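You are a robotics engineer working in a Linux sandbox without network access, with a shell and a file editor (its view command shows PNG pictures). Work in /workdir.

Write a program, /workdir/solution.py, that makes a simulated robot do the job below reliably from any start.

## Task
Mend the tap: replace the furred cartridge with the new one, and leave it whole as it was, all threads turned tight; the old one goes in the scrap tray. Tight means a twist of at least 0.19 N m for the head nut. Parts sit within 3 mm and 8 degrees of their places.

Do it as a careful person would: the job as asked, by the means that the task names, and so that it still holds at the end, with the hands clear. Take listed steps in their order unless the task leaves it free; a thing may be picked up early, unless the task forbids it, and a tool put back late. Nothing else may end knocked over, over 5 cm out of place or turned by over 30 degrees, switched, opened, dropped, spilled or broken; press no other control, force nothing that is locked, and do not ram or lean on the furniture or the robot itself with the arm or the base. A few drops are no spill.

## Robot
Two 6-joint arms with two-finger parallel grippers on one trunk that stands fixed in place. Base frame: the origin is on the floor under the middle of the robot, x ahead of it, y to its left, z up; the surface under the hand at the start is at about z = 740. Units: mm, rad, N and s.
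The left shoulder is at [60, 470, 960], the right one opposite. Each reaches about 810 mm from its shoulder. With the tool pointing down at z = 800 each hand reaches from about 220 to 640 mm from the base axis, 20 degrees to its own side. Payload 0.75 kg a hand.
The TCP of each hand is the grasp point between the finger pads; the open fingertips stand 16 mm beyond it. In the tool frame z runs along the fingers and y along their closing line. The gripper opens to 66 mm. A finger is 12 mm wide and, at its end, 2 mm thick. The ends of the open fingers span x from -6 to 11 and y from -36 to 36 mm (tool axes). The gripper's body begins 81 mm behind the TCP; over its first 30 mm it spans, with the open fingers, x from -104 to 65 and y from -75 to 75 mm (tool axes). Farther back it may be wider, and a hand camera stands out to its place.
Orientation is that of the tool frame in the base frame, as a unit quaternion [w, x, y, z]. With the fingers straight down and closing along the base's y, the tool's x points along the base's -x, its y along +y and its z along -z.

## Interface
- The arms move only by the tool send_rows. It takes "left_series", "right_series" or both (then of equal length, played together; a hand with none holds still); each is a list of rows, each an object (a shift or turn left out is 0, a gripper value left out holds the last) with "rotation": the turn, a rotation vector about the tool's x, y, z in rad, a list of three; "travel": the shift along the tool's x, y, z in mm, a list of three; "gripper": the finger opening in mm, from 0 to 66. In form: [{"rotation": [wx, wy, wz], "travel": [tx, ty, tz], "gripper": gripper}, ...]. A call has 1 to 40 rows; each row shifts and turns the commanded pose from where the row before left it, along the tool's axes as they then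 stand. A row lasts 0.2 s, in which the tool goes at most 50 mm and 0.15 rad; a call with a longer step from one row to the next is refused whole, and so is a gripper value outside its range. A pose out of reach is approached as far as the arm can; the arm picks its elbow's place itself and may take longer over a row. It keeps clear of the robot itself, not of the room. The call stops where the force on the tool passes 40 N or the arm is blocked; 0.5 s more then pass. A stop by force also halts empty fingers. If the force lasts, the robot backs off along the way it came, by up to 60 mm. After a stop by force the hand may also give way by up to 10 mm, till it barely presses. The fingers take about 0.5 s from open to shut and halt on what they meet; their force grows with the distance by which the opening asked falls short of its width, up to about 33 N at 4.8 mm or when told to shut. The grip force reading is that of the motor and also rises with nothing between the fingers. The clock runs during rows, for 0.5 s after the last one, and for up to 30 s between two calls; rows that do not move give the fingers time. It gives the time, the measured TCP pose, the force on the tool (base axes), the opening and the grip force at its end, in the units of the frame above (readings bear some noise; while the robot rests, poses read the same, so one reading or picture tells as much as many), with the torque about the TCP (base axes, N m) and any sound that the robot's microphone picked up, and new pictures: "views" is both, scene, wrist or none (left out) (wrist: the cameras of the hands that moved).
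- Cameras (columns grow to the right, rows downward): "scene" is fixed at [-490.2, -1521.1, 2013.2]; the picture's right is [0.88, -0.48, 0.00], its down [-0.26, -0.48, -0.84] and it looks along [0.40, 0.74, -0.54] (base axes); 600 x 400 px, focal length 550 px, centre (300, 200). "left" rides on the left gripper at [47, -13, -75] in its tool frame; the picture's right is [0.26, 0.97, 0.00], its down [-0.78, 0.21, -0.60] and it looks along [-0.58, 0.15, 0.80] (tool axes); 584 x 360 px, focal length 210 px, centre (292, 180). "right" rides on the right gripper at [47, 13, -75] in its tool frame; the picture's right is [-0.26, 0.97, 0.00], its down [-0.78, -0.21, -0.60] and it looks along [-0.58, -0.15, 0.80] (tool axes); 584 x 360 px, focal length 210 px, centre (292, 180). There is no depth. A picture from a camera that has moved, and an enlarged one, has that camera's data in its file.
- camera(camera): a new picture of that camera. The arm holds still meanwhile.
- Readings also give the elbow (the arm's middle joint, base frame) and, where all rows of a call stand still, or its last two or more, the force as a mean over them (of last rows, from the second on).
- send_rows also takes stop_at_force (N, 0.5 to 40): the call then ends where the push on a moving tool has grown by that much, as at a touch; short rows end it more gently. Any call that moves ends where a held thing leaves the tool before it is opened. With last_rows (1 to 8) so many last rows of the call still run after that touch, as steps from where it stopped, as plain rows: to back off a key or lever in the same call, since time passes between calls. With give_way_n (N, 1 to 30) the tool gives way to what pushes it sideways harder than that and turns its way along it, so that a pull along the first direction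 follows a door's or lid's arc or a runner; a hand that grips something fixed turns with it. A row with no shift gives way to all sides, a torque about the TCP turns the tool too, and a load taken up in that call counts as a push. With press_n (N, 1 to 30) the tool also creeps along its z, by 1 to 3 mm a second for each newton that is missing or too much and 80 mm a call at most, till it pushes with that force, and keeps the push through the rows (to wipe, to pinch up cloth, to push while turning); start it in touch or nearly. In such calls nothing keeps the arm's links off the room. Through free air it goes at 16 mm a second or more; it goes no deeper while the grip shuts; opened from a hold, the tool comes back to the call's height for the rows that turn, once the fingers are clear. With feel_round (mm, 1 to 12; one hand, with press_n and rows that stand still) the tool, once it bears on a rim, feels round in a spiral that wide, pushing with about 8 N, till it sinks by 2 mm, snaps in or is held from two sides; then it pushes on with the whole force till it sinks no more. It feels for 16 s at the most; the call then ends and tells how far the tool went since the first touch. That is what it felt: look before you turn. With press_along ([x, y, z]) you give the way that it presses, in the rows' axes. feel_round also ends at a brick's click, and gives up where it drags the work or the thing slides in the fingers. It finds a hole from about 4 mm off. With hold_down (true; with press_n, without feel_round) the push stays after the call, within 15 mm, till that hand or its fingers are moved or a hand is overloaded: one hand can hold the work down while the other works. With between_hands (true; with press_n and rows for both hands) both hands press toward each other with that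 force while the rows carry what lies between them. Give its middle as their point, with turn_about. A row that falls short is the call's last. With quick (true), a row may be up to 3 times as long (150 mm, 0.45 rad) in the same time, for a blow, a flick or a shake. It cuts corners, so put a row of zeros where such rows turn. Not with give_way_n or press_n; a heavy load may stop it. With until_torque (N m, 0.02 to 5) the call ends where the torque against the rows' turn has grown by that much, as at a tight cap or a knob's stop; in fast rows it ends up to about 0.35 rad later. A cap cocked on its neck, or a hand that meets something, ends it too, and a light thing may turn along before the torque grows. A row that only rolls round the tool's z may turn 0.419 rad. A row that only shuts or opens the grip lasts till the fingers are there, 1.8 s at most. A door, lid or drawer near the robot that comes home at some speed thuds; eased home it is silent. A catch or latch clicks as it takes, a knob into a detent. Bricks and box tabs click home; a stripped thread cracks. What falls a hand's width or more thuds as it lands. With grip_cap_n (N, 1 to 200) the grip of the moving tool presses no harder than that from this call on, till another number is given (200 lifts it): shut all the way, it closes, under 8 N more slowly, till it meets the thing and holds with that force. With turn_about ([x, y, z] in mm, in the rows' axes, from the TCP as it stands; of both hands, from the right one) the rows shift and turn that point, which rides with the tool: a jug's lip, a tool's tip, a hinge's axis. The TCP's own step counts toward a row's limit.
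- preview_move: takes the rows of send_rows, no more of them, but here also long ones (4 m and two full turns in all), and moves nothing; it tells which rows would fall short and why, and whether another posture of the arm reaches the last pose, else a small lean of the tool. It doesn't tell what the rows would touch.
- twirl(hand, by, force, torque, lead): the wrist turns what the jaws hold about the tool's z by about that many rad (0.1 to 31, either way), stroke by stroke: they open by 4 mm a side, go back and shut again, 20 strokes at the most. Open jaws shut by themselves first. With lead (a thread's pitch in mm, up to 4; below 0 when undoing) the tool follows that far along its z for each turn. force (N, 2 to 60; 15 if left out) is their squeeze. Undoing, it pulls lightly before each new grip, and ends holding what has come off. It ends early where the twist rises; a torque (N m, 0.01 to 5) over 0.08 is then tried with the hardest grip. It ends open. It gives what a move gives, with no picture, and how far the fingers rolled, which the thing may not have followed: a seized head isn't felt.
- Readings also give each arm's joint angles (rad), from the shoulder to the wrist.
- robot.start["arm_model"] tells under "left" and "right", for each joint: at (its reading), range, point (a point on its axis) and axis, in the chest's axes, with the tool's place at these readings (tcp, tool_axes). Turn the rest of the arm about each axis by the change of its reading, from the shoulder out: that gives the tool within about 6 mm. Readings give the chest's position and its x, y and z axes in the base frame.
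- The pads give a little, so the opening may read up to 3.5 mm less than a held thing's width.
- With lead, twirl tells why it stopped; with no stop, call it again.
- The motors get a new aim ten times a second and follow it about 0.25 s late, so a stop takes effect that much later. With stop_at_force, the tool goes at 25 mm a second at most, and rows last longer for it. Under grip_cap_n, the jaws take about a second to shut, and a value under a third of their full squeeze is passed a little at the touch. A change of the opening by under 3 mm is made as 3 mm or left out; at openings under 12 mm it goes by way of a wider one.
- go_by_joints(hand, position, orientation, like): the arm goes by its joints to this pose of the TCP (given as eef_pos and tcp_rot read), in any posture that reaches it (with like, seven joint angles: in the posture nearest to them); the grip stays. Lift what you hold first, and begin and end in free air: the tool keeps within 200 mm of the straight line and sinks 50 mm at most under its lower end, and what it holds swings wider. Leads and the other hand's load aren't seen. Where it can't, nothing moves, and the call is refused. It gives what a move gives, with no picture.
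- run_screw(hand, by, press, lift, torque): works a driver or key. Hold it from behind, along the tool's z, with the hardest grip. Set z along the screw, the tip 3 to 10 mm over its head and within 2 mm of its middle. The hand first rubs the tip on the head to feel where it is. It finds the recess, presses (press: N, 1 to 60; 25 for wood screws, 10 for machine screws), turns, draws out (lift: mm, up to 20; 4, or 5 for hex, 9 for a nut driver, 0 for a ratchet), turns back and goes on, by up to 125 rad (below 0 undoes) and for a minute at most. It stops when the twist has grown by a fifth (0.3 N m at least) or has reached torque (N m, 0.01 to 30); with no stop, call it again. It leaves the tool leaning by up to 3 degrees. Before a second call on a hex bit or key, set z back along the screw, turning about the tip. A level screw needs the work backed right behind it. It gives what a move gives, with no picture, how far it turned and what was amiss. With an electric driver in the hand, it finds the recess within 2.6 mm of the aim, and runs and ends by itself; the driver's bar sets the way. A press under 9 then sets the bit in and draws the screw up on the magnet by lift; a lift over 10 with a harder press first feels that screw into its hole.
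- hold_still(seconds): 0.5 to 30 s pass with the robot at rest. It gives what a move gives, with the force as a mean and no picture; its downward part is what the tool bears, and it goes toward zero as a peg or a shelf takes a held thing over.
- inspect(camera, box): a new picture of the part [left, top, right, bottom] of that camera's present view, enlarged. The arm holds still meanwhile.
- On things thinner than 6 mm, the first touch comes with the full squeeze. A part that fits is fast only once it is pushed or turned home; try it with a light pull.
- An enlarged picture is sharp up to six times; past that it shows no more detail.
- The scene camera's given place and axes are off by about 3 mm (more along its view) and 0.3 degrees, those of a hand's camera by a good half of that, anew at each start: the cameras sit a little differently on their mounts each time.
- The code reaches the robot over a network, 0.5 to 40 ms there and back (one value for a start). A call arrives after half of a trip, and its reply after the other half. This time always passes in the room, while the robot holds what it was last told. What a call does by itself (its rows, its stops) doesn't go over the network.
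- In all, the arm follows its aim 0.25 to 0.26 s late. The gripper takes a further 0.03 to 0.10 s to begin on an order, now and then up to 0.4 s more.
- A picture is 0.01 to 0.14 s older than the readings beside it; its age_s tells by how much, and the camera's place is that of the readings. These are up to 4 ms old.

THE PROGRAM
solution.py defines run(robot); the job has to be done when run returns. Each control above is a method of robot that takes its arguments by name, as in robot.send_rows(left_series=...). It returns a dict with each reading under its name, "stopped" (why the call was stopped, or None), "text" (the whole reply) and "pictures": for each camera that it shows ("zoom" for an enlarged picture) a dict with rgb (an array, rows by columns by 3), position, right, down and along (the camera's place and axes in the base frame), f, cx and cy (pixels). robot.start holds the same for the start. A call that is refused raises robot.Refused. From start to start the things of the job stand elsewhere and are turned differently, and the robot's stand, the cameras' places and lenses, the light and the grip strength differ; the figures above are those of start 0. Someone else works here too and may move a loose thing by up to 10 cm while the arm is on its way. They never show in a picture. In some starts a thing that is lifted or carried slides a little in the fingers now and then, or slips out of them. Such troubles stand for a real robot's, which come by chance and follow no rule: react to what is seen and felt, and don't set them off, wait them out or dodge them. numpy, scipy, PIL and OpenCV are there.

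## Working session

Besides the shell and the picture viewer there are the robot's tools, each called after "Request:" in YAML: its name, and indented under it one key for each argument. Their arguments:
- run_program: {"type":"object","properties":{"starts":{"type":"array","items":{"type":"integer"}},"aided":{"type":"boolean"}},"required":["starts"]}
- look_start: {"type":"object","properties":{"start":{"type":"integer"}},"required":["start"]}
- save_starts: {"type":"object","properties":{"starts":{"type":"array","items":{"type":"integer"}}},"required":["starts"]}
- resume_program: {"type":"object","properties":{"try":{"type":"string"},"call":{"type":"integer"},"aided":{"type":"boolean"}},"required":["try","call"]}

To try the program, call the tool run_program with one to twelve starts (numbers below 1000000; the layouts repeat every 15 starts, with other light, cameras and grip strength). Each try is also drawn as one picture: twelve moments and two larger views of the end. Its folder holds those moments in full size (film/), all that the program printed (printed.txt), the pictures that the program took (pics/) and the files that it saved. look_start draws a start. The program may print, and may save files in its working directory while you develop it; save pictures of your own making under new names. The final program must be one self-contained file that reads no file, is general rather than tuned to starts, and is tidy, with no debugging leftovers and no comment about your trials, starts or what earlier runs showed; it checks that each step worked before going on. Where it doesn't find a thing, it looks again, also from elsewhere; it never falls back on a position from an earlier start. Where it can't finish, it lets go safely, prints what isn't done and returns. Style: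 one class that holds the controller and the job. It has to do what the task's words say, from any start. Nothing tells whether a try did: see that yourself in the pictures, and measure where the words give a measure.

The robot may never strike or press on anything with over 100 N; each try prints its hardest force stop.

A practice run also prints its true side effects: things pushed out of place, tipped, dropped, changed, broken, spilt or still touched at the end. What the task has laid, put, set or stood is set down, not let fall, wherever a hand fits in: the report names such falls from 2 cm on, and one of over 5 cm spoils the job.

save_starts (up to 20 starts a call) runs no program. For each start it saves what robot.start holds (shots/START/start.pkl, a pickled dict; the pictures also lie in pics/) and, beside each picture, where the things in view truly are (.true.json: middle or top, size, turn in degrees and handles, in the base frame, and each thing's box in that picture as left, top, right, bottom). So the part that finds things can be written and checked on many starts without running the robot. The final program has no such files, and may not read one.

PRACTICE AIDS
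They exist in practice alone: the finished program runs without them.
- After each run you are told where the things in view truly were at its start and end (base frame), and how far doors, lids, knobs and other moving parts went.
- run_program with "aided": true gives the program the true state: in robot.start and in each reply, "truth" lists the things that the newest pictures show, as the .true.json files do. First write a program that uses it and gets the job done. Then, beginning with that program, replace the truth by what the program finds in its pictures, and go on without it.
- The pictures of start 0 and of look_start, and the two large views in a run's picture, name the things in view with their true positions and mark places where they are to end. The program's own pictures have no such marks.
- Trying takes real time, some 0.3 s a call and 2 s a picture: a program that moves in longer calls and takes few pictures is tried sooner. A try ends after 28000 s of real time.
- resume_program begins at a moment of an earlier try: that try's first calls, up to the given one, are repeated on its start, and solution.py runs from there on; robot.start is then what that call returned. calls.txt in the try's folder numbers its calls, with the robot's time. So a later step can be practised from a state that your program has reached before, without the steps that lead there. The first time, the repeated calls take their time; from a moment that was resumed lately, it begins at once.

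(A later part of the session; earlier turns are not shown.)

```bash
cd /workdir && ls && wc -l geo.py vis.py arms.py plan.py look.py job.py && cat build.sh && cat geo.py
```

```text
__pycache__
_t.py
arms.py
b1.pkl
b1.py
b2.py
b3.py
b4.py
build.sh
core.py
dbg.py
ed.py
geo.py
job.py
kin.py
lag.py
look.py
mkb1.py
mkstage.py
mont.py
off.py
old
pics
plan.py
runs
ser.py
shots
sol_dbg.py
sol_stage.py
sol_v1.py
solution.py
stage.json
start0
tap.py
vis.py
vt.py
  184 geo.py
  287 vis.py
  256 arms.py
  181 plan.py
  228 look.py
  336 job.py
 1472 total
#!/bin/sh
cd /workdir && cat geo.py vis.py arms.py plan.py look.py job.py > tap.py && python3 -c "import tap"
from collections import Counter
from functools import lru_cache, partial
from itertools import dropwhile
from types import SimpleNamespace

import cv2
import numpy as np
from scipy.spatial.transform import Rotation

# Places are given in the tap's frame: its origin is on the table under the tap's axis, its axes are the base's.
UP = np.array([0., 0., 1.])
TABLE_Z = 740.
CARRY_Z = 230.
AXIS = np.zeros(2)
HOLDER = np.array([50., -135.])
TRAY_HALF = np.array([70., 55.])
LEAD = 2.5 / (2 * np.pi)
NUT_TIGHT_Z, NUT_FREE_Z = 110., 117.5

# Upright posts that enclose the tap with its spout, and the holder of the new cartridge: x, y, radius, bottom, top.
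FIXTURES = [(0, 0, 24, 0, 120), (0, 0, 38, 0, 25), (-35, 0, 16, 55, 94), (-55, 0, 16, 65, 98), (-75, 0, 16, 67, 100), (-95, 0, 17, 58, 100),
            (50, -132, 27, 0, 22), (50, -160, 25, 0, 22), (50, -188, 27, 0, 22)]

JOINTS = [0, 1, 3, 4, 5, 6]
FRICTION = np.array([6., 13., 11., 4., 4., 5.5]) * 1e-3
PAD = np.array([3., 0., 6.])
LEANS = (-.6, .85)
TRIES = 6

# The parts as stacks of drums: bottom, top, radius, and the kinds of edge that the side and the ends show.
CAP = [(0, 35.4, 19.5, "steel", "metal"), (35.4, 37.4, 17.5, None, "any"), (37.4, 37.4, 6.9, None, "dot")]
NUT = [(.5, 35.5, 21.5, "steel", "metal"), (35.5, 43.3, 14.8, "any", "any")]
SPRING = [(0, 22, 8.7, "steel", "any")]
RING = [(0, 9.5, 15.4, "cream", "cream"), (9.5, 9.5, 6.3, None, "any")]
STEM = [(46.5, 89.5, 4.3, "steel", "any"), (89.5, 91, 2.8, None, "any")]
OLD = [(0, 36, 12, "green", None), (36, 46.5, 15.5, "green", "green")] + STEM
NEW = [(0, 36, 12, "gold", None), (36, 46, 15.5, "gold", "brass")] + STEM


class Trouble(Exception):
    """A step has not worked."""


# ---------------------------------------------------------------- geometry

def rotm(v):
    angle = np.linalg.norm(v)
    if angle < 1e-12:
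        return np.eye(3)
    x, y, z = np.asarray(v) / angle
    k = np.array([[0, -z, y], [z, 0, -x], [-y, x, 0]])
    return np.eye(3) + np.sin(angle) * k + (1 - np.cos(angle)) * k @ k


def rotv(rot):
    return Rotation.from_matrix(rot).as_rotvec()


def frame(position, rot):
    pose = np.eye(4)
    u, _, vt = np.linalg.svd(rot)
    pose[:3, :3], pose[:3, 3] = u @ vt, position
    return pose


def inverse(pose):
    out = np.eye(4)
    out[:3, :3] = pose[:3, :3].T
    out[:3, 3] = -out[:3, :3] @ pose[:3, 3]
    return out


def apply(pose, points):
    return np.asarray(points, float) @ pose[:3, :3].T + pose[:3, 3]


def nudged(pose, step):
    """The pose shifted by step[:3] and turned about its own origin by step[3:]."""
    out = pose.copy()
    out[:3, 3] += step[:3]
    if len(step) > 3:
        out[:3, :3] = rotm(step[3:]) @ pose[:3, :3]
    return out


def between(start, end):
    return np.r_[end[:3, 3] - start[:3, 3], rotv(end[:3, :3] @ start[:3, :3].T)]


def tool_frame(position, heading, lean=0., local=(0., 0., 0.)):
    """The tool with its point local at position: fingers down, leaning along heading, closing line level."""
    rot = rotm(UP * heading) @ rotm([0, -lean, 0]) @ np.diag([-1., 1., -1.])
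    return frame(np.asarray(position, float) - rot @ local, rot)


def attitude(pose):
    """Heading and lean of a tool pose."""
    return np.arctan2(-pose[0, 1], pose[1, 1]), np.arctan2(-pose[2, 0], -pose[2, 2])


def upright_lean(axis):
    """The lean at which a held part stands upright whose axis, in tool axes, is this."""
    return np.arctan2(-axis[0], -axis[2])


def quarter_turns(axis):
    """By how many quarter turns such a part must be off upright for the hand to clear the table."""
    return next(n for n in (0, 1, -1, 2, -2) if LEANS[0] - .22 < upright_lean(axis) + n * np.pi / 2 < LEANS[1] + .22)


def is_slanted(pose):
    return not -.15 < attitude(pose)[1] < .8


@lru_cache(None)
def hand_points(opening):
    """Points on the outside of the fingers, the gripper's body and the wrist, in tool axes."""
    points = [(x, y, z) for x in np.linspace(-104, 65, 8) for y in np.linspace(-75, 75, 7) for z in (-81, -111)
              if z == -81 or x in (-104, 65) or abs(y) == 75]
    points += [(x, y, z) for x in (-35, 35) for y in (-35, 35) for z in (-150, -190, -230)]
    for s in np.linspace(0, 1, 7):
        for x in (-6 - 18 * s, 11 + 18 * s):
            for y in (opening / 2, opening / 2 + 3 + 39 * s):
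                points += [(x, y, 18 - 99 * s), (x, -y, 18 - 99 * s)]
    return np.array(points, float)


def forward(arm, q):
    """Tool pose in the base frame and its Jacobian."""
    rot, shift = np.eye(3), np.zeros(3)
    axes, points = np.zeros((6, 3)), np.zeros((6, 3))
    for i in range(6):
        axes[i], points[i] = rot @ arm.axes[i], rot @ arm.points[i] + shift
        rot = rot @ rotm(arm.axes[i] * (q[i] - arm.at[i]))
        shift = points[i] - rot @ arm.points[i]
    pose = np.eye(4)
    pose[:3, :3], pose[:3, 3] = rot, shift
    pose = pose @ arm.tool
    return pose, np.vstack([np.cross(axes, pose[:3, 3] - points).T, axes.T])


def true_tool(arm, q, x=None):
    """Tool pose in the tap's frame for the joint readings q, under the calibration x."""
    x = arm.x if x is None else x
    q = q + x[0:6] + x[6:12]
    a, b, c = np.cumsum(q[[1, 2, 4]])
    q[[1, 2, 4]] += x[12:15] * [.5 * np.sin(a) + .5 * np.sin(b + .2), np.sin(b + .2), np.sin(c + .2)]
    pose, jacobian = forward(arm, q)
    rot = rotm(x[18:21])
    pose[:3, :3], pose[:3, 3] = rot @ pose[:3, :3], rot @ (pose[:3, 3] - arm.points[1]) + x[15:18]
    return pose, np.vstack([rot @ jacobian[:3], rot @ jacobian[3:]])


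def true_camera(arm, q, x=None):
    x = arm.x if x is None else x
    return true_tool(arm, q, x)[0] @ nudged(arm.mount, x[21:27])


def solve(arm, goal, q):
    """Joint readings at which the tool truly has the goal pose, and what is left of the error."""
    weight = np.array([1, 1, 1, 200, 200, 200.])
    for _ in range(60):
        pose, jacobian = true_tool(arm, q)
        error, jacobian = between(pose, goal) * weight, jacobian * weight[:, None]
        if np.linalg.norm(error) < .02:
            break
        step = np.linalg.solve(jacobian.T @ jacobian + 4 * np.eye(6), jacobian.T @ error)
        q = np.clip(q + step / max(1, np.abs(step).max() / .3), *arm.limits)
    return q, np.linalg.norm(error)


def route(arm, q, goal, step):
    """Joint waypoints along the straight line to the goal pose, closer at both ends; None if that is out of reach."""
    start, path = true_tool(arm, q)[0], []
    way = between(start, goal)
    count = int(max(np.linalg.norm(way[:3]) / step, np.linalg.norm(way[3:]) / .09) * 1.25) + 1
    for t in np.arange(1, count + 1) / count:
        q, error = solve(arm, nudged(start, way * (t - np.sin(2 * np.pi * t) / (8 * np.pi))), q)
        if error > 1:
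            return None
        path.append(q)
    return path
```

```bash
cd /workdir && cat vis.py
```

```text
# ------------------------------------------------------------------ vision

def camera_frame(picture):
    return frame(picture["position"], np.array([picture["right"], picture["down"], picture["along"]]).T)


def project(picture, camera, points):
    local = (np.asarray(points, float) - camera[:3, 3]) @ camera[:3, :3]
    return local[..., :2] / np.maximum(local[..., 2:], 1.) * picture["f"] + [picture["cx"] - .5, picture["cy"] - .5]


def sample(picture, pixels):
    """Colours at the pixels (an array of rows by columns by 2), and which of them lie in the picture."""
    if "smooth" not in picture:
        picture["smooth"] = cv2.GaussianBlur(picture["rgb"].astype(np.float32), (0, 0), .8)
    image = picture["smooth"]
    u, v = np.moveaxis(np.clip(pixels, -9, 9999).astype(np.float32), -1, 0)
    inside = (u > 0) & (v > 0) & (u < image.shape[1] - 1) & (v < image.shape[0] - 1)
    return cv2.remap(image, u, v, cv2.INTER_LINEAR, borderMode=cv2.BORDER_REPLICATE), inside


def ramp(x, low, high):
    return np.clip((x - low) / (high - low), 0, 1)


def warmth(c):
    return np.log((c[..., 0] + 6) / (c[..., 2] + 6))


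def redness(c):
    return np.log((c[..., 0] + 6) / (c[..., 1] + 6))


def light(c):
    return (c[..., 0] + c[..., 1] + c[..., 2]) / 3 + 2


def wood(c):
    return ramp(warmth(c), .2, .45)


def blue(c):
    return ramp(warmth(c), -.1, -.3)


def red(c):
    return ramp(redness(c), .6, .8)


def grey(c):
    return ramp(np.abs(warmth(c)), .4, .22)


def cream(c):
    return grey(c) * ramp(light(c), 60, 100) * ramp(redness(c), -.16, -.08)


def contrast(inner, outer):
    return ramp(np.linalg.norm(np.log((inner + 10) / (outer + 10)), axis=-1), .12, .9)


EDGES = {
    "any": lambda i, o: .4 * contrast(i, o),
    "plate": lambda i, o: blue(i) * wood(o) * ramp(warmth(o) - warmth(i), .3, 1.6),
    "grey": lambda i, o: grey(i) * wood(o) * ramp(warmth(o) - warmth(i), .2, .7),
    "metal": lambda i, o: grey(i) * (.4 * contrast(i, o) + .6 * wood(o) * ramp(warmth(o) - warmth(i), .2, .6)),
    "screw": lambda i, o: blue(o) * ramp(light(i) / light(o), 1.1, 2.5) * ramp(warmth(i), -.45, -.25),
    "hole": lambda i, o: grey(o) * ramp(light(o) / light(i), 1.1, 3.),
    "dot": lambda i, o: 2 * ramp(warmth(i), -.3, -.6) * ramp(warmth(o) - warmth(i), .2, .8),
    "brass": lambda i, o: ramp(warmth(i), .25, .45) * ramp(redness(i), .35, .25) * ramp(light(i) / light(o), 1.1, 2.),
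    "gold": lambda i, o: .4 * contrast(i, o) + .6 * EDGES["brass"](i, o),
    "steel": lambda i, o: .4 * contrast(i, o) + .4 * EDGES["grey"](i, o),
    "wire": lambda i, o: grey(i) * ramp(light(i) / light(o), 1.15, 2.),
    "bore": lambda i, o: EDGES["brass"](o, i),
    "cream": lambda i, o: cream(i) * contrast(i, o) * ramp(light(i) / light(o), .9, 1.1),
    "green": lambda i, o: ramp(redness(i), -.08, -.25) * ramp(redness(o) - redness(i), .1, .45),
}


def unit(v):
    return v / (np.linalg.norm(v, axis=-1, keepdims=True) + 1e-12)


def across(points, tangents, outs, eye):
    """An outline: its points, and the outward directions across it as seen from eye."""
    normals = unit(np.cross(tangents, eye - points))
    return points, normals * np.sign((normals * outs).sum(-1, keepdims=True))


def circle(centre, radius, eye):
    angle = np.arange(.5, 8 + int(1.5 * radius)) * 2 * np.pi / (8 + int(1.5 * radius))
    outs = np.c_[np.cos(angle), np.sin(angle), 0 * angle]
    return across(np.asarray(centre, float) + radius * outs, np.cross(UP, outs), outs, eye)


def block(centre, half, height, eye, bevel=0.):
    """Outline of a block that lies on the table."""
    lines = []
    for axis, sign in ((0, 1), (0, -1), (1, 1), (1, -1)):
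        out = np.eye(3)[axis] * sign
        along = np.cross(UP, out)
        edge = np.r_[centre, 0.] + out * (half[axis] - bevel)
        edge[2] = bevel if (eye - edge) @ out > bevel else height - bevel
        steps = np.arange(4 - half[1 - axis], half[1 - axis] - 3, 5.)
        points, normals = across(edge + steps[:, None] * along, along, out, eye)
        lines.append((points + bevel * normals, normals))
    return map(np.vstack, zip(*lines))


def stand(foot, axis):
    """A frame with its origin at foot and its z along axis."""
    x = unit(np.cross(np.eye(3)[np.abs(axis).argmin()], axis))
    return frame(foot, np.array([x, np.cross(axis, x), axis]).T)


def lathe(drums, pose, eye):
    """Outlines of a stack of drums (bottom, top, radius, edge kinds of its side and of its ends) along pose's z."""
    eye, found = apply(inverse(pose), eye), []
    for bottom, top, radius, side, end in drums:
        if side in ("steel", "gold") and abs(pose[2, 2]) > .85:
            side = "any"  # an upright shiny side only mirrors the table
        near, far = (top, bottom) if eye[2] > top else (bottom, top)
        if end:
            found.append((end if abs(eye[2] - far) > top - bottom else side or end, *circle(UP * near, radius, eye)))
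        if side and np.hypot(*eye[:2]) > radius:
            found.append((side, *circle(UP * far, radius, eye)))
            heights = np.arange(bottom + 1.5, top, 4.)[:, None] * UP
            for turn in np.arccos(radius / np.hypot(*eye[:2])) * np.array([1, -1]):
                out = rotm(UP * turn) @ unit(eye * [1, 1, 0])
                found.append((side, *across(heights + radius * out, UP, out, eye)))
    out = []
    for kind, points, normals in found:
        rays = (points + .3 * normals)[:, None] + unit(eye - points)[:, None] * np.arange(1., 100.)[:, None]
        height, radial = rays[..., 2], np.hypot(rays[..., 0], rays[..., 1])
        seen = ~np.any([((height > bottom) & (height < top) & (radial < radius - .2)).any(1) for bottom, top, radius, *_ in drums], 0)
        out.append((kind, apply(pose, points[seen]), normals[seen] @ pose[:3, :3].T))
    return out


def coil(pose, eye):
    """Outline of both edges of the spring's wire on the side towards the eye; seen from its end, of the end turn."""
    eye = apply(inverse(pose), eye)
    if abs(unit(eye)[2]) > .8:
        turn, height = np.linspace(-3, 3, 20), np.full(20, 21.1 if eye[2] > 0 else .9)
    else:
        turn, height = (each.ravel() for each in np.meshgrid(np.linspace(-1, 1, 7), 3.3 + 3.85 * np.arange(5)))
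        height = height + .61 * turn
    angle = np.arctan2(eye[1], eye[0]) + turn
    outs = np.c_[np.cos(angle), np.sin(angle), 0 * angle]
    points, normals = across(7.8 * outs + height[:, None] * UP, np.cross(UP, outs), UP + outs, eye)
    normals = np.vstack([normals, -normals])
    return "wire", apply(pose, np.vstack([points, points]) + .9 * normals), normals @ pose[:3, :3].T


def behind_fingers(points, eye, tool, gap):
    rays = apply(inverse(tool), eye + unit(points - eye)[:, None] * np.arange(10., 130., 1.5)[:, None])
    x, y, back = np.abs(rays[..., 0] - 3), np.abs(rays[..., 1]) - gap / 2, 19 - rays[..., 2]
    before = np.arange(10., 130., 1.5) < np.linalg.norm(points - eye, axis=1)[:, None]
    return (before & (back > 0) & (x < 5 + .1 * back + .1 * y) & (y > .05 * back) & (y < 3 + .7 * back)).any(1)


def find_edges(picture, camera, kind, points, normals, reach):
    """Looks up to reach mm across an outline for its edge: points, image places, directions and errors."""
    scale = picture["f"] / np.linalg.norm(points - camera[:3, 3], axis=1).mean()
    span, w = int(reach * scale) + 1, 3 if scale > 1.5 else 2
    pixels = project(picture, camera, points)
    along = project(picture, camera, points + .1 * np.cross(normals, unit(points - camera[:3, 3]))) - pixels
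    normal = unit(along[:, ::-1] * [1, -1])
    normal *= np.sign(((project(picture, camera, points + .1 * normals) - pixels) * normal).sum(1))[:, None]
    colours, inside = sample(picture, pixels[:, None] + normal[:, None] * np.arange(-span - w - 1, span + w + 2)[:, None])
    n, rows = 2 * span + 1, np.arange(len(points))
    inner = (colours[:, :n] + colours[:, 1:n + 1]) / 2
    outer = (colours[:, -n - 1:-1] + colours[:, -n:]) / 2
    change = unit(inner - outer)
    slope = ((colours[:, w:w + n] - colours[:, w + 2:w + 2 + n]) * change).sum(-1)
    score = EDGES[kind](inner, outer) * inside[:, :n] * inside[:, -n:]
    best = (np.sqrt(score) * np.maximum(slope, 0)).argmax(1)
    near = colours[rows[:, None], best[:, None] + np.arange(2 * w + 3)]
    slope = np.maximum((-np.diff(near, axis=1) * change[rows, best][:, None]).sum(-1), 0)
    slope = np.maximum(slope - .3 * slope.max(1, keepdims=True), 0)
    offset = best - span + slope @ (np.arange(2 * w + 2) - w - .5) / (slope.sum(1) + 1e-9)
    ok = score[rows, best] > .1
    places = (pixels + normal * offset[:, None] - [picture["cx"] - .5, picture["cy"] - .5]) / picture["f"]
    error = np.hypot(.15 * scale, .25) / picture["f"] * (2 if kind in ("any", "gold", "steel", "wire") else 1)
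    return points[ok], places[ok], normal[ok], np.full(ok.sum(), error)


def motion(pivot, step):
    """The rigid motion that shifts by step[:3] and turns about the pivot by step[3:]."""
    rot = rotm(step[3:])
    return frame(pivot + step[:3] - rot @ pivot, rot)


def evidence(picture, camera, outlines, pivot, steps, width):
    """For each step of the thing, how much of its outlines then lies within width mm of fitting edges."""
    turns, total = Rotation.from_rotvec(steps[:, 3:]).as_matrix().transpose(0, 2, 1), np.zeros(len(steps))
    for kind, points, normals in outlines:
        (inner, here), (outer, there) = (
            sample(picture, project(picture, camera, (points + way * normals - pivot) @ turns + (pivot + steps[:, :3])[:, None]))
            for way in (-width, width))
        total += (EDGES[kind](inner, outer) * here * there).sum(1)
    return total


def rough_step(picture, camera, lines, pivot, spread, around, chance):
    """The step near the one given that lays most of the lines on fitting edges, by ever finer random trials."""
    belief, draws = np.linalg.inv(spread), chance.multivariate_normal(np.zeros(6), spread, 7000) * 1.4
    steps = around + np.vstack([np.zeros(6), draws[:3000]])
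    for k, (width, shrink) in enumerate(((4., .4), (2.5, .2), (1.8, .1), (1.2, .04), (.8, 0.))):
        score = evidence(picture, camera, lines, pivot, steps, width) - .2 * (steps @ belief * steps).sum(1)
        best = steps[np.argsort(-score)[:20]]
        steps = np.vstack([best, np.repeat(best, 40, 0) + shrink * draws[3000 + 800 * k:][:800]])
    return steps[0]


def refine(picture, camera, outlines, pivot, spread, step, reaches):
    """Improves the step by the edges found within ever smaller reaches of the outlines, and rates the result."""
    belief, information, good = np.linalg.inv(spread), np.zeros((6, 6)), 0
    for reach in reaches:
        view = inverse(motion(pivot, step)) @ camera
        lines = outlines(view)
        if not lines:
            break
        points, places, normals, errors = map(np.concatenate, zip(*(find_edges(picture, view, *line, reach) for line in lines)))
        loose = 2 * max(1., reach / 1.5, reach - 1.5)
        for _ in range(4):
            moved = apply(motion(pivot, step), points)
            local = (moved - camera[:3, 3]) @ camera[:3, :3]
            flat = local[:, :2] / local[:, 2:]
            miss = ((flat - places) * normals).sum(1) / errors
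            pull = np.c_[normals, -(flat * normals).sum(1)] @ camera[:3, :3].T / (local[:, 2] * errors)[:, None]
            jacobian = np.c_[pull, np.cross(moved - pivot - step[:3], pull)]
            weight = (loose * (1 + (miss / loose) ** 2)) ** -2
            information = jacobian.T @ (jacobian * weight[:, None])
            step = step - np.linalg.solve(information + belief, jacobian.T @ (weight * miss) + belief @ step)
        good = int((np.abs(miss) < 2).sum())
    telling = [line for line in lines if line[0] != "any"]
    support = evidence(picture, camera, telling, pivot, step[None], .8)[0]
    in_view = sum(sample(picture, project(picture, view, line[1])[None])[1].sum() for line in lines)
    return SimpleNamespace(step=step, motion=motion(pivot, step), spread=np.linalg.inv(information + belief), good=good,
                           whole=good / (in_view + 5), share=support / (sum(len(line[1]) for line in telling) + 5),
                           score=good + 1.5 * support, surprise=np.sqrt(step @ belief @ step))


def fit(picture, camera, outlines, pivot, spread, chance, rounds=1):
    """Lays outlines(camera) on the picture's edges by a step about the pivot that has the prior covariance spread."""
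    def seen_from(view):
        return [outline for outline in outlines(view) if len(outline[1])]

    fits, around = [], np.zeros(6)
    for k in range(rounds):
        step = rough_step(picture, camera, seen_from(camera), pivot, spread * (.3 if k % 2 else 1), around * (k % 2), chance)
        for wide in ((), (7., 4.))[:rounds]:
            fits.append(refine(picture, camera, seen_from, pivot, spread, step, wide + (2.5, 1.5, 1., 1.)))
        best = max(fits, key=lambda found: found.score)
        around = best.step
    return best


def top_view(picture, camera, low, high, height, cell):
    """The picture as seen from straight above on a level plane; rows run along x, columns along y."""
    x, y = np.meshgrid(np.arange(low[0], high[0], cell), np.arange(low[1], high[1], cell), indexing="ij")
    return sample(picture, project(picture, camera, np.dstack([x, y, np.full(x.shape, height)])))


def correlate(image, kernel):
    return cv2.filter2D(image.astype(np.float32), -1, kernel.astype(np.float32), borderType=cv2.BORDER_CONSTANT)


def blob(image):
    return cv2.GaussianBlur(image, (0, 0), 3.5) - cv2.GaussianBlur(image, (0, 0), 12)


def slab_scores(picture, camera, colour, half, turn, height, low, high, cell=2.5):
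    """For each place on the table, how well a coloured rectangle on bare wood fits there."""
    colours, inside = top_view(picture, camera, low, high, height, cell)
    x, y = np.mgrid[-110:110.1:cell, -110:110.1:cell]
    beyond = np.maximum(np.abs(x * np.cos(turn) + y * np.sin(turn)) - half[0], np.abs(y * np.cos(turn) - x * np.sin(turn)) - half[1])
    slab, margin = beyond < 0, (beyond >= 0) & (beyond < 20)
    own, bare = colour(colours) * inside, wood(colours) * (1 - colour(colours)) * inside
    return (correlate(own, 1. * slab - margin) + correlate(bare, .3 * margin - .5 * slab)) / slab.sum()


def peak(score, low, cell=2.5):
    return low + cell * np.array(np.unravel_index(score.argmax(), score.shape))
```

```bash
cd /workdir && cat arms.py
```

```text
class TapMender:
    """The controller of both arms, and the job."""

    def __init__(self, robot):
        self.robot = robot
        self.now = dict(robot.start)
        self.views = list(robot.start["pictures"].values())
        self.heard = ""
        self.arms = self.left, self.right = self.make_arm("left"), self.make_arm("right")
        self.cap = self.make_part("cap", CAP, (18, 36.8), (19, 36.8), 145.)
        self.spring = self.make_part("spring", SPRING, (23, 17), (16, 17), 145.)
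        self.nut = self.make_part("nut", NUT, (20, 42.3), (18, 42.3), NUT_FREE_Z, self.spring, 35.)
        self.ring = self.make_part("ring", RING, (3.5, 29), (5, 29), 132.)
        self.old = self.make_part("old cartridge", OLD, (72, 8), (41, 29.5), 86., self.ring, 46.)
        self.new = self.make_part("new cartridge", NEW, (72, 8), (41, 29.5), 86., self.ring, 46.)
        self.parts = [self.cap, self.nut, self.spring, self.ring, self.old, self.new]
        self.nut.pose[2, 3] = NUT_TIGHT_Z
        self.new.pose[:3, 3] = *HOLDER, 4
        self.tray = None
        self.nut_free, self.nut_tight, self.cap_fast, self.spring_felt = False, True, True, False
        self.upset, self.setbacks = False, 0
        self.chance = np.random.default_rng(0)

    # ----------------------------------------------------------- the parts

    @staticmethod
    def make_part(name, drums, grip, waist, home, carries=None, ledge=0.):
        """Grip and waist are height and width where it is taken, standing and lying; home is its foot's height in the tap."""
        return SimpleNamespace(name=name, drums=drums, grip=grip, waist=waist, home=home, carries=carries, ledge=ledge,
                               pose=stand(UP * home, UP), placed=True, times_laid=0)

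    @staticmethod
    def rider(part):
        """The part that sits loosely on this one's ledge, if any does."""
        rider = part.carries
        if rider and rider.placed == part.placed and np.linalg.norm(rider.pose[:3, 3] - apply(part.pose, UP * part.ledge)) < 6:
            return rider
        return None

    def put(self, part, pose, placed=True):
        """Notes where a part is; one that is held or lost is not placed."""
        rider = self.rider(part)
        part.pose, part.placed = pose, placed
        if rider:
            self.put(rider, nudged(pose, pose[:3, 2] * part.ledge), placed)

    def lose(self, rider):
        """Notes that a part is no longer on its ledge."""
        self.put(rider, nudged(rider.pose, -20 * UP), False)

    def drums(self, part):
        """The part's shape with its rider on it; the spring has play there, so it only hides things."""
        rider = self.rider(part)
        riding = [drum[:3] + (None, None) if rider is self.spring else drum for drum in rider.drums] if rider else []
        return part.drums + [(bottom + part.ledge, top + part.ledge, *rest) for bottom, top, *rest in riding]

    def size(self, part):
        """Height and radius."""
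        return np.max([drum[1:3] for drum in self.drums(part)], 0)

    def top(self, part):
        height, radius = self.size(part)
        return part.pose[2, 3] + max(height * part.pose[2, 2], 0) + radius * np.hypot(*part.pose[:2, 2])

    @staticmethod
    def middle(part):
        return apply(part.pose, UP * part.waist[0])

    @staticmethod
    def stands(part):
        return part.pose[2, 2] > .8

    @staticmethod
    def resting(part, point, axis):
        """The pose at which the part rests on the point, with its axis along the one given."""
        low = min(min(bottom * axis[2], top * axis[2]) - radius * np.hypot(*axis[:2]) for bottom, top, radius, *_ in part.drums)
        return stand(point - np.r_[axis[:2] * part.waist[0], low], axis)

    def at_rest(self, part, pose):
        """The pose to which the part settles on the ground from this one: standing, upturned or lying."""
        axis = unit(np.round(pose[2, 2]) * UP if abs(pose[2, 2]) > .7 else pose[:3, 2] * [1, 1, 0])
        return self.resting(part, self.ground(apply(pose, UP * part.waist[0])[:2]), axis)

    @staticmethod
    def is_at(part, place):
        return part.placed and np.linalg.norm(part.pose[:2, 3] - place) < 5 and part.pose[2, 2] > .99

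    def on_tap(self, part):
        return part.placed and np.linalg.norm(self.middle(part)[:2]) < 25 and self.middle(part)[2] > 100

    def is_fitted(self, part):
        if part is self.spring:
            return self.rider(self.nut) is part
        return self.is_at(part, AXIS) and part.pose[2, 3] < part.home + 4.5 and (part is not self.cap or self.cap_fast)

    def over_tray(self, point):
        return self.tray is not None and (np.abs(apply(inverse(self.tray), point)[:2]) < TRAY_HALF - 10).all()

    def ground(self, place):
        """The point of the table, the tap's plate, the holder or the tray at this place."""
        if (np.abs(place - [50, -160]) < [22, 50]).all():
            return np.r_[place, 22.]
        return np.r_[place, 8. if (np.abs(place) < [50, 60]).all() else 4. * self.over_tray(np.r_[place, 0])]

    # ------------------------------------------------------------ the arms

    def make_arm(self, name):
        start = self.robot.start
        model = start["arm_model"][name]
        chest = frame(start["chest position"], np.array(start["chest axes"]).T)
        axes = np.array(model["axis"])[JOINTS] @ chest[:3, :3].T
        arm = SimpleNamespace(
            name=name, side=1 if name == "left" else -1, hold=None, lean=None, sag=np.zeros(6),
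            at=np.array(model["at"])[JOINTS], axes=unit(axes), points=apply(chest, np.array(model["point"])[JOINTS]),
            tool=chest @ frame(model["tcp"], np.array(model["tool_axes"]).T),
            limits=np.array(model["range"])[JOINTS].T + [[.12], [-.12]])
        self.read(arm)
        arm.command, arm.q_seen = arm.q.copy(), arm.q.copy()
        arm.mount = inverse(forward(arm, arm.q)[0]) @ camera_frame(start["pictures"][name])
        self.reset(arm, AXIS)
        return arm

    @staticmethod
    def reset(arm, tap):
        """Begins the arm's calibration afresh, with the tap at that place of the base frame."""
        arm.x = np.zeros(27)
        arm.x[15:18] = arm.points[1] - np.r_[tap, TABLE_Z]
        arm.slop = np.array([1.5, 1.5, 2, 3, 3, 3]) * 1e-3
        arm.cov = np.diag(np.r_[.02, .02, .025, .06, .04, .07, arm.slop, .01, .01, .01,
                                12, 12, 3, .002, .002, .03, 1.5, 1.5, 1.5, .003, .003, .003] ** 2)

    def read(self, arm):
        """Joint angles that agree best with the joint and the pose readings."""
        w, x, y, z = self.now[arm.name + "_tcp_rot"]
        pose = frame(self.now[arm.name + "_eef_pos"], Rotation.from_quat([x, y, z, w]).as_matrix())
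        q = np.array(self.now[arm.name + "_joint angles"])[JOINTS]
        at, jacobian = forward(arm, q)
        weight = np.array([.12, .12, .12, 8e-4, 8e-4, 8e-4]) ** -2
        arm.q = q + np.linalg.solve(jacobian.T * weight @ jacobian + np.eye(6) / 6e-4 ** 2,
                                    jacobian.T * weight @ between(at, pose))
        arm.gap = self.now[arm.name + "_finger_gap"]
        arm.lift = self.now[arm.name + "_wrist_force"][2]
        arm.twist = self.now[arm.name + "_torque"][2]

    def call(self, control, **arguments):
        try:
            reply = getattr(self.robot, control)(**arguments)
        except self.robot.Refused as refusal:
            raise Trouble("a call was refused (%s)" % refusal)
        self.now.update(reply)
        self.heard += "".join(line for line in reply["text"].splitlines() if line.startswith("heard"))
        self.read(self.left)
        self.read(self.right)
        return reply

    def pose(self, arm):
        return true_tool(arm, arm.q)[0]

    def send(self, arm, commands, rest=0, gripper=None, **options):
        """Sends joint commands as rows; returns why the arm was stopped, if it was."""
        rows, last, stopped = [], forward(arm, arm.command)[0], None
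        for command in commands:
            way = between(last, forward(arm, command)[0])
            count = int(max(np.linalg.norm(way[:3]) / 40, np.linalg.norm(way[3:]) / .135)) + 1
            for arm.command in np.linspace(arm.command, command, count + 1)[1:]:
                pose = forward(arm, arm.command)[0]
                step, last = inverse(last) @ pose, pose
                rows.append({"travel": step[:3, 3].tolist(), "rotation": rotv(step[:3, :3]).tolist()})
        rows += [{} for _ in range(rest)]
        if gripper is not None:
            rows[0]["gripper"] = float(gripper)
        while rows and not stopped:
            reply, rows = self.call("send_rows", **{arm.name + "_series": rows[:40]}, **options), rows[40:]
            stopped = reply["stopped"] or ("out of reach" if "out of reach" in reply["text"] else None)
        if stopped:
            arm.command = arm.q.copy()
        if arm.hold and (arm.gap < arm.hold.gap / 2 or "left the tool" in (stopped or "")):
            part, local, arm.hold = arm.hold.part, arm.hold.local, None
            self.put(part, self.pose(arm) @ local, False)
            raise Trouble("the %s slipped out of the fingers" % part.name)
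        return stopped

    def follow(self, arm, path, learn=.5, start=None, **options):
        """Runs along joint waypoints, each joint's command leading by that joint's friction."""
        path, start = np.array(path), arm.q if start is None else start
        steps = np.diff(np.vstack([start, path]), axis=0)
        lead, leads = np.clip((arm.command - start - arm.sag) / FRICTION, -1, 1), []
        for k in range(len(path)):
            ahead = steps[k:k + 3].sum(0)
            lead = np.where(np.abs(ahead) > 8e-4, np.sign(ahead), lead * .5)
            leads.append(lead)
        stopped = self.send(arm, path + arm.sag + FRICTION * leads, **options)
        if stopped:
            raise Trouble("the %s arm was stopped (%s)" % (arm.name, stopped))
        moved = (np.abs(lead) == 1) & (np.abs(path[-1] - start) > 8e-4)
        sag = arm.sag + np.clip((path[-1] - arm.q) * moved * learn, -.008, .008)
        arm.sag = np.clip(sag, -.025, .025)
        arm.command = arm.command - (sag - arm.sag)  # more than that is no sag but an error in the reckoned command

    def move(self, arm, goal, step=25., within=None, **options):
        """Goes along the straight line to the goal pose, slowly at both ends."""
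        path = route(arm, arm.q, goal, step)
        if path is None:
            raise Trouble("the %s arm cannot reach that far" % arm.name)
        self.follow(arm, path, **options)
        if within:
            self.settle(arm, goal, within)

    def settle(self, arm, goal, within, upright=.5):
        """Takes out the error that friction has left, moving as few joints as will do."""
        weight = np.array([1, 1, upright, 40, 40, 10])
        for tries in range(25):
            pose, jacobian = true_tool(arm, arm.q)
            error, jacobian = between(pose, goal) * weight, jacobian * weight[:, None]
            if np.linalg.norm(error) < within * max(1, tries / 10):
                return
            chosen = []
            while len(chosen) < 6:
                fits = {j: np.linalg.lstsq(jacobian[:, chosen + [j]], error, rcond=None)[0] for j in range(6) if j not in chosen}
                left = {j: np.linalg.norm(error - jacobian[:, chosen + [j]] @ step) for j, step in fits.items()}
                chosen.append(min(left, key=left.get))
                if left[chosen[-1]] < .6 * within:
                    break
            target = arm.q.copy()
            target[chosen] += fits[chosen[-1]] / max(1, np.abs(fits[chosen[-1]]).max() / .06)
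            self.follow(arm, [target])
        raise Trouble("the %s hand does not get to its place" % arm.name)

    def lower(self, arm, goal, push=5., step=3.):
        """Goes straight down in short steps till something bears the hand up; returns its height over the goal."""
        height, free, sags = self.pose(arm)[2, 3] - goal[2, 3], [], [arm.sag.copy()]
        last = solve(arm, nudged(goal, UP * height), arm.q)[0]
        while height > -3 * step - 3:
            height -= step
            target = solve(arm, nudged(goal, UP * height), last)[0]
            self.follow(arm, [target], learn=.3, start=last)
            last = target
            sags.append(arm.sag.copy())
            if len(free) >= 2 and arm.lift > np.median(free[-5:]) + push:
                arm.sag = sags[max(len(sags) - 3, 0)]
                break
            free.append(arm.lift)
        return self.pose(arm)[2, 3] - goal[2, 3]

    def shift(self, arm, up=0., turn=0., roll=0., **options):
        """Raises the command as it stands, so that a push that is there stays; turn and the wrist's roll are anticlockwise."""
        way = solve(arm, nudged(self.pose(arm), np.r_[UP * up, UP * turn]), arm.q)[0] - arm.q
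        way[5] += arm.side * roll
        return self.send(arm, [arm.command + way], **options)

    def relax(self, arm):
        self.send(arm, [arm.q + arm.sag])

    def grip(self, arm, opening):
        self.send(arm, [], rest=1, gripper=opening)
```

```bash
cd /workdir && cat plan.py
```

```text
    # ------------------------------------------------------------ planning

    @staticmethod
    def bearing(arm, point):
        way = np.asarray(point)[:2] - arm.x[15:17]
        return np.arctan2(way[1], way[0])

    @staticmethod
    def stretch(arm, pose):
        """Distance from the shoulder to the wrist."""
        return np.linalg.norm(apply(pose, [0, 0, -200]) - arm.x[15:18])

    def nearer(self, point):
        return min(self.arms, key=lambda arm: np.linalg.norm(point[:2] - arm.x[15:17]))

    def lean_for(self, arm, place):
        """The least lean at which the arm reaches over the place with ease."""
        point = np.r_[place[:2], CARRY_Z]
        return next((lean for lean in np.arange(0, 1.2, .05)
                     if self.stretch(arm, tool_frame(point, self.bearing(arm, point), lean)) < 586), 1.2)

    def hub(self, arm, place):
        """An easy pose at the carrying height over the place."""
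        return tool_frame(np.r_[place[:2], CARRY_Z], self.bearing(arm, place), self.lean_for(arm, place))

    def raised(self, arm, pose):
        """The pose lifted to the carrying height, or the hub if the arm can't keep that attitude up there."""
        high = nudged(pose, UP * max(CARRY_Z - pose[2, 3], 0))
        return self.hub(arm, pose[:2, 3]) if is_slanted(pose) or self.stretch(arm, high) > 594 else high

    def posts(self, but=None):
        """Upright posts that enclose all that stands about, but for the parts at one place."""
        posts = list(FIXTURES)
        for part in self.parts:
            height, radius = self.size(part)
            if part.placed and (but is None or np.linalg.norm((self.middle(part) - but)[:2]) > 8):
                along = np.linspace(10, height - 10, 1 if self.stands(part) else 4)
                posts += [(*point[:2], radius, 0, self.top(part)) for point in apply(part.pose, along[:, None] * UP)]
        if self.tray is not None:
            rim = [(a * TRAY_HALF[0], b * TRAY_HALF[1], 0) for s in np.linspace(-1, 1, 9) for a, b in ((s, 1), (s, -1), (1, s), (-1, s))]
            posts += [(x, y, 4, 0, 30) for x, y, _ in apply(self.tray, rim)]
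        return np.array(posts, float)

    def room(self, points, posts):
        """How far the points keep from each post, the leaflet, the robot's stand and trunk, and the neighbouring work."""
        x, y, z = points.T[..., None]
        beside = np.hypot(x - posts[:, 0], y - posts[:, 1]) - posts[:, 2]
        ahead, aside = x - self.right.x[15] - 115, np.abs(y - self.right.x[16] + self.right.points[1, 1]) - 200
        return np.c_[np.maximum(beside, np.maximum(posts[:, 3] - z, z - posts[:, 4])), (95 + .55 * z - x) * .85,
                     np.maximum(ahead, np.minimum(z - 65, aside)), np.maximum(y + 300, np.minimum(z - 10, np.maximum(40 - x, z - 110)))]

    def effort(self, arm, poses, opening, posts, bound):
        """What speaks against coming down through these poses: too little room, the reach and a straight wrist."""
        def crowding(tools):
            room = self.room(np.vstack([apply(tool, hand_points(round(opening))) for tool in tools]), posts).min(0)
            return .04 * np.sort(np.maximum(15 - room, 0) ** 2)[-4:].sum()

        if crowding(poses) > bound:
            return np.inf
        path = [solve(arm, self.hub(arm, poses[0][:2, 3]), np.r_[arm.q[0], .5, 1., 0., 1.2, 0.])[0]]
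        for goal in [self.raised(arm, poses[0])] + poses:
            more = route(arm, path[-1], goal, 40.)
            if more is None:
                return np.inf
            path += more
        tools = [true_tool(arm, q)[0] for q in path]
        return (30 * max(.5 - min(q[4] for q in path), 0) + max(max(self.stretch(arm, tool) for tool in tools) - 594, 0)
                + crowding([tool for tool in tools if tool[2, 3] < CARRY_Z - 5]))

    def rank(self, options, effort, bound=300.):
        """Of the options (a cost and a choice), the least sum of cost and effort and its choice; setbacks make it vary."""
        best, least = None, min(cost for cost, _ in options)
        options = [(cost - least + self.chance.random() * min(.4 * self.setbacks, 2), choice) for cost, choice in options]
        for tried, (cost, choice) in enumerate(sorted(options, key=lambda option: option[0])):
            if cost + .01 * tried < bound:
                total = cost + effort(choice, bound - cost)
                bound, best = (total, choice) if total < bound else (bound, best)
        return bound, best

    def easiest(self, options, effort):
        choice = self.rank(options, effort)[1]
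        if choice is None:
            raise Trouble("the arm finds no way to get there")
        return choice

    def headings(self, arm, point):
        """Headings that the wrist can take at the point, each with a cost."""
        return [(abs(turn + .1 * arm.side), self.bearing(arm, point) + turn) for turn in np.arange(-7, 8) * .25]

    def grip_pose(self, part, heading, lean):
        """The tool's pose for a grip on the part, clear of the ground; a flat ring is taken with the fingertips."""
        local = [3.5 + 8 * lean, 0, 16] if part is self.ring and self.stands(part) else PAD
        pose = tool_frame(apply(part.pose, UP * self.hold_place(part)[0]), heading, lean, local)
        return nudged(pose, UP * max(2.5 - self.clearance(pose), 0))

    def clearance(self, tool):
        """The height of the hand's lowest point over the ground under the fingers."""
        return apply(tool, hand_points(0))[:, 2].min() - self.ground(tool[:2, 3])[2]

    def hold_place(self, part):
        return part.grip if self.stands(part) else part.waist

    def opening(self, part):
        return min(self.hold_place(part)[1] + 22, 64)

    def before(self, part, grip):
        """The pose from which the hand looks at the part and goes in for that grip."""
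        return nudged(grip, (-grip[:3, 2] if is_slanted(grip) else UP) * (self.top(part) + 34 - grip[2, 3]))

    def holding(self, arm, point, heading):
        """The tool pose at which the held part rests on the point: upright, or laid if the hand can't lean that far."""
        hold = arm.hold
        lean = np.clip(upright_lean(hold.local[:3, 2]) + hold.tilt, *LEANS)
        axis = tool_frame(point, heading, lean)[:3, :3] @ hold.local[:3, 2]
        return tool_frame(self.resting(hold.part, point, axis)[:3, 3], heading, lean, hold.local[:3, 3])

    def grips(self, arm, part):
        """Options of heading and lean for a grip, and their effort; those cost more from which the part can't be stood up."""
        point, axis = self.middle(part), part.pose[:3, 2]
        usual, posts, options = max(arm.lean, self.lean_for(arm, point)), self.posts(point), []
        along = [(0., np.arctan2(axis[1], axis[0]) + turn) for turn in (0, np.pi)]
        for cost, heading in self.headings(arm, point) if abs(axis[2]) > .96 else along:
            for lean in [usual] if self.is_at(part, AXIS) or self.is_at(part, HOLDER) else [usual, .3, .6, -.3, *LEANS]:
                local = tool_frame(point, heading, lean)[:3, :3].T @ axis
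                turns = quarter_turns(local)
                leaning = (lean != usual) + 2 * abs(lean - usual) + 2 * abs(upright_lean(local) + turns * np.pi / 2 - usual)
                options.append((cost + leaning + abs(turns) * (part is not self.old) * (12 + 10 * part.times_laid), (heading, lean)))

        def effort(choice, bound):
            grip = self.grip_pose(part, *choice)
            return self.effort(arm, [self.before(part, grip), grip], self.opening(part), posts, bound)

        return options, effort

    def placings(self, arm, spots, hover, taker=None):
        """Options of point and heading for the held part, and their effort, with that of the arm that is to take it there."""
        hold = arm.hold

        def effort(choice, bound):
            point, heading = choice
            poses = [self.holding(arm, point + UP * height, heading) for height in (hover, 0)]
            total = self.effort(arm, poses, hold.gap + 20, self.posts(point), bound)
            if taker and total < bound:
                self.put(hold.part, self.at_rest(hold.part, poses[1] @ hold.local), False)
                total += self.rank(*self.grips(taker, hold.part), bound - total + 1)[0]
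            return total

        return [(cost + more, (point, heading)) for cost, point in spots for more, heading in self.headings(arm, point)], effort

    def free_spots(self, arms):
        """Clear points of the table, each with a cost that grows where these arms reach it badly."""
        grid = np.array([(x, y) for x in range(-190, 31, 20) for y in range(-255, 236, 20)], float)
        room = np.min([self.room(np.c_[grid, np.full(len(grid), z)], self.posts()).min(1) for z in (20., 70.)], 0)
        return [(.02 * abs(x + 70) + .01 * abs(y + 135) + max(58 - free, 0) + max(140 - np.hypot(x, y), 0)
                 + sum(20 * max(self.lean_for(arm, (x, y)) - .2, 0) for arm in arms), np.array([x, y, 0.]))
                for (x, y), free in zip(grid, room) if free > 30 and not self.over_tray([x, y, 0])]

    def travel(self, arm, goal, step=25.):
        """Goes to the goal pose by way of a height that clears everything."""
        start = self.pose(arm)
        way = between(start, goal)
        if np.linalg.norm(way[:2]) > 15 or np.linalg.norm(way[3:]) > .6:
            first, last = self.raised(arm, start), self.raised(arm, goal)
            if start[2, 3] < CARRY_Z - 8:
                self.move(arm, first, 20.)
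            if route(arm, arm.q, last, 40.) is None or np.linalg.norm(between(first, last)[3:]) > 2:
                self.move(arm, self.hub(arm, start[:2, 3]))
                self.move(arm, self.hub(arm, goal[:2, 3]))
            if goal[2, 3] < CARRY_Z - 8:
                self.move(arm, last, 20.)
        self.move(arm, goal, step)

    def park(self, arm):
        rest = np.r_[arm.x[15:17] + [200, -150 * arm.side], 300]
        if np.linalg.norm(self.pose(arm)[:3, 3] - rest) > 30:
            self.travel(arm, tool_frame(rest, -.5 * arm.side))

    def make_way(self, arm):
        """Takes the other arm out of this one's way."""
        self.park(self.left if arm is self.right else self.right)
```

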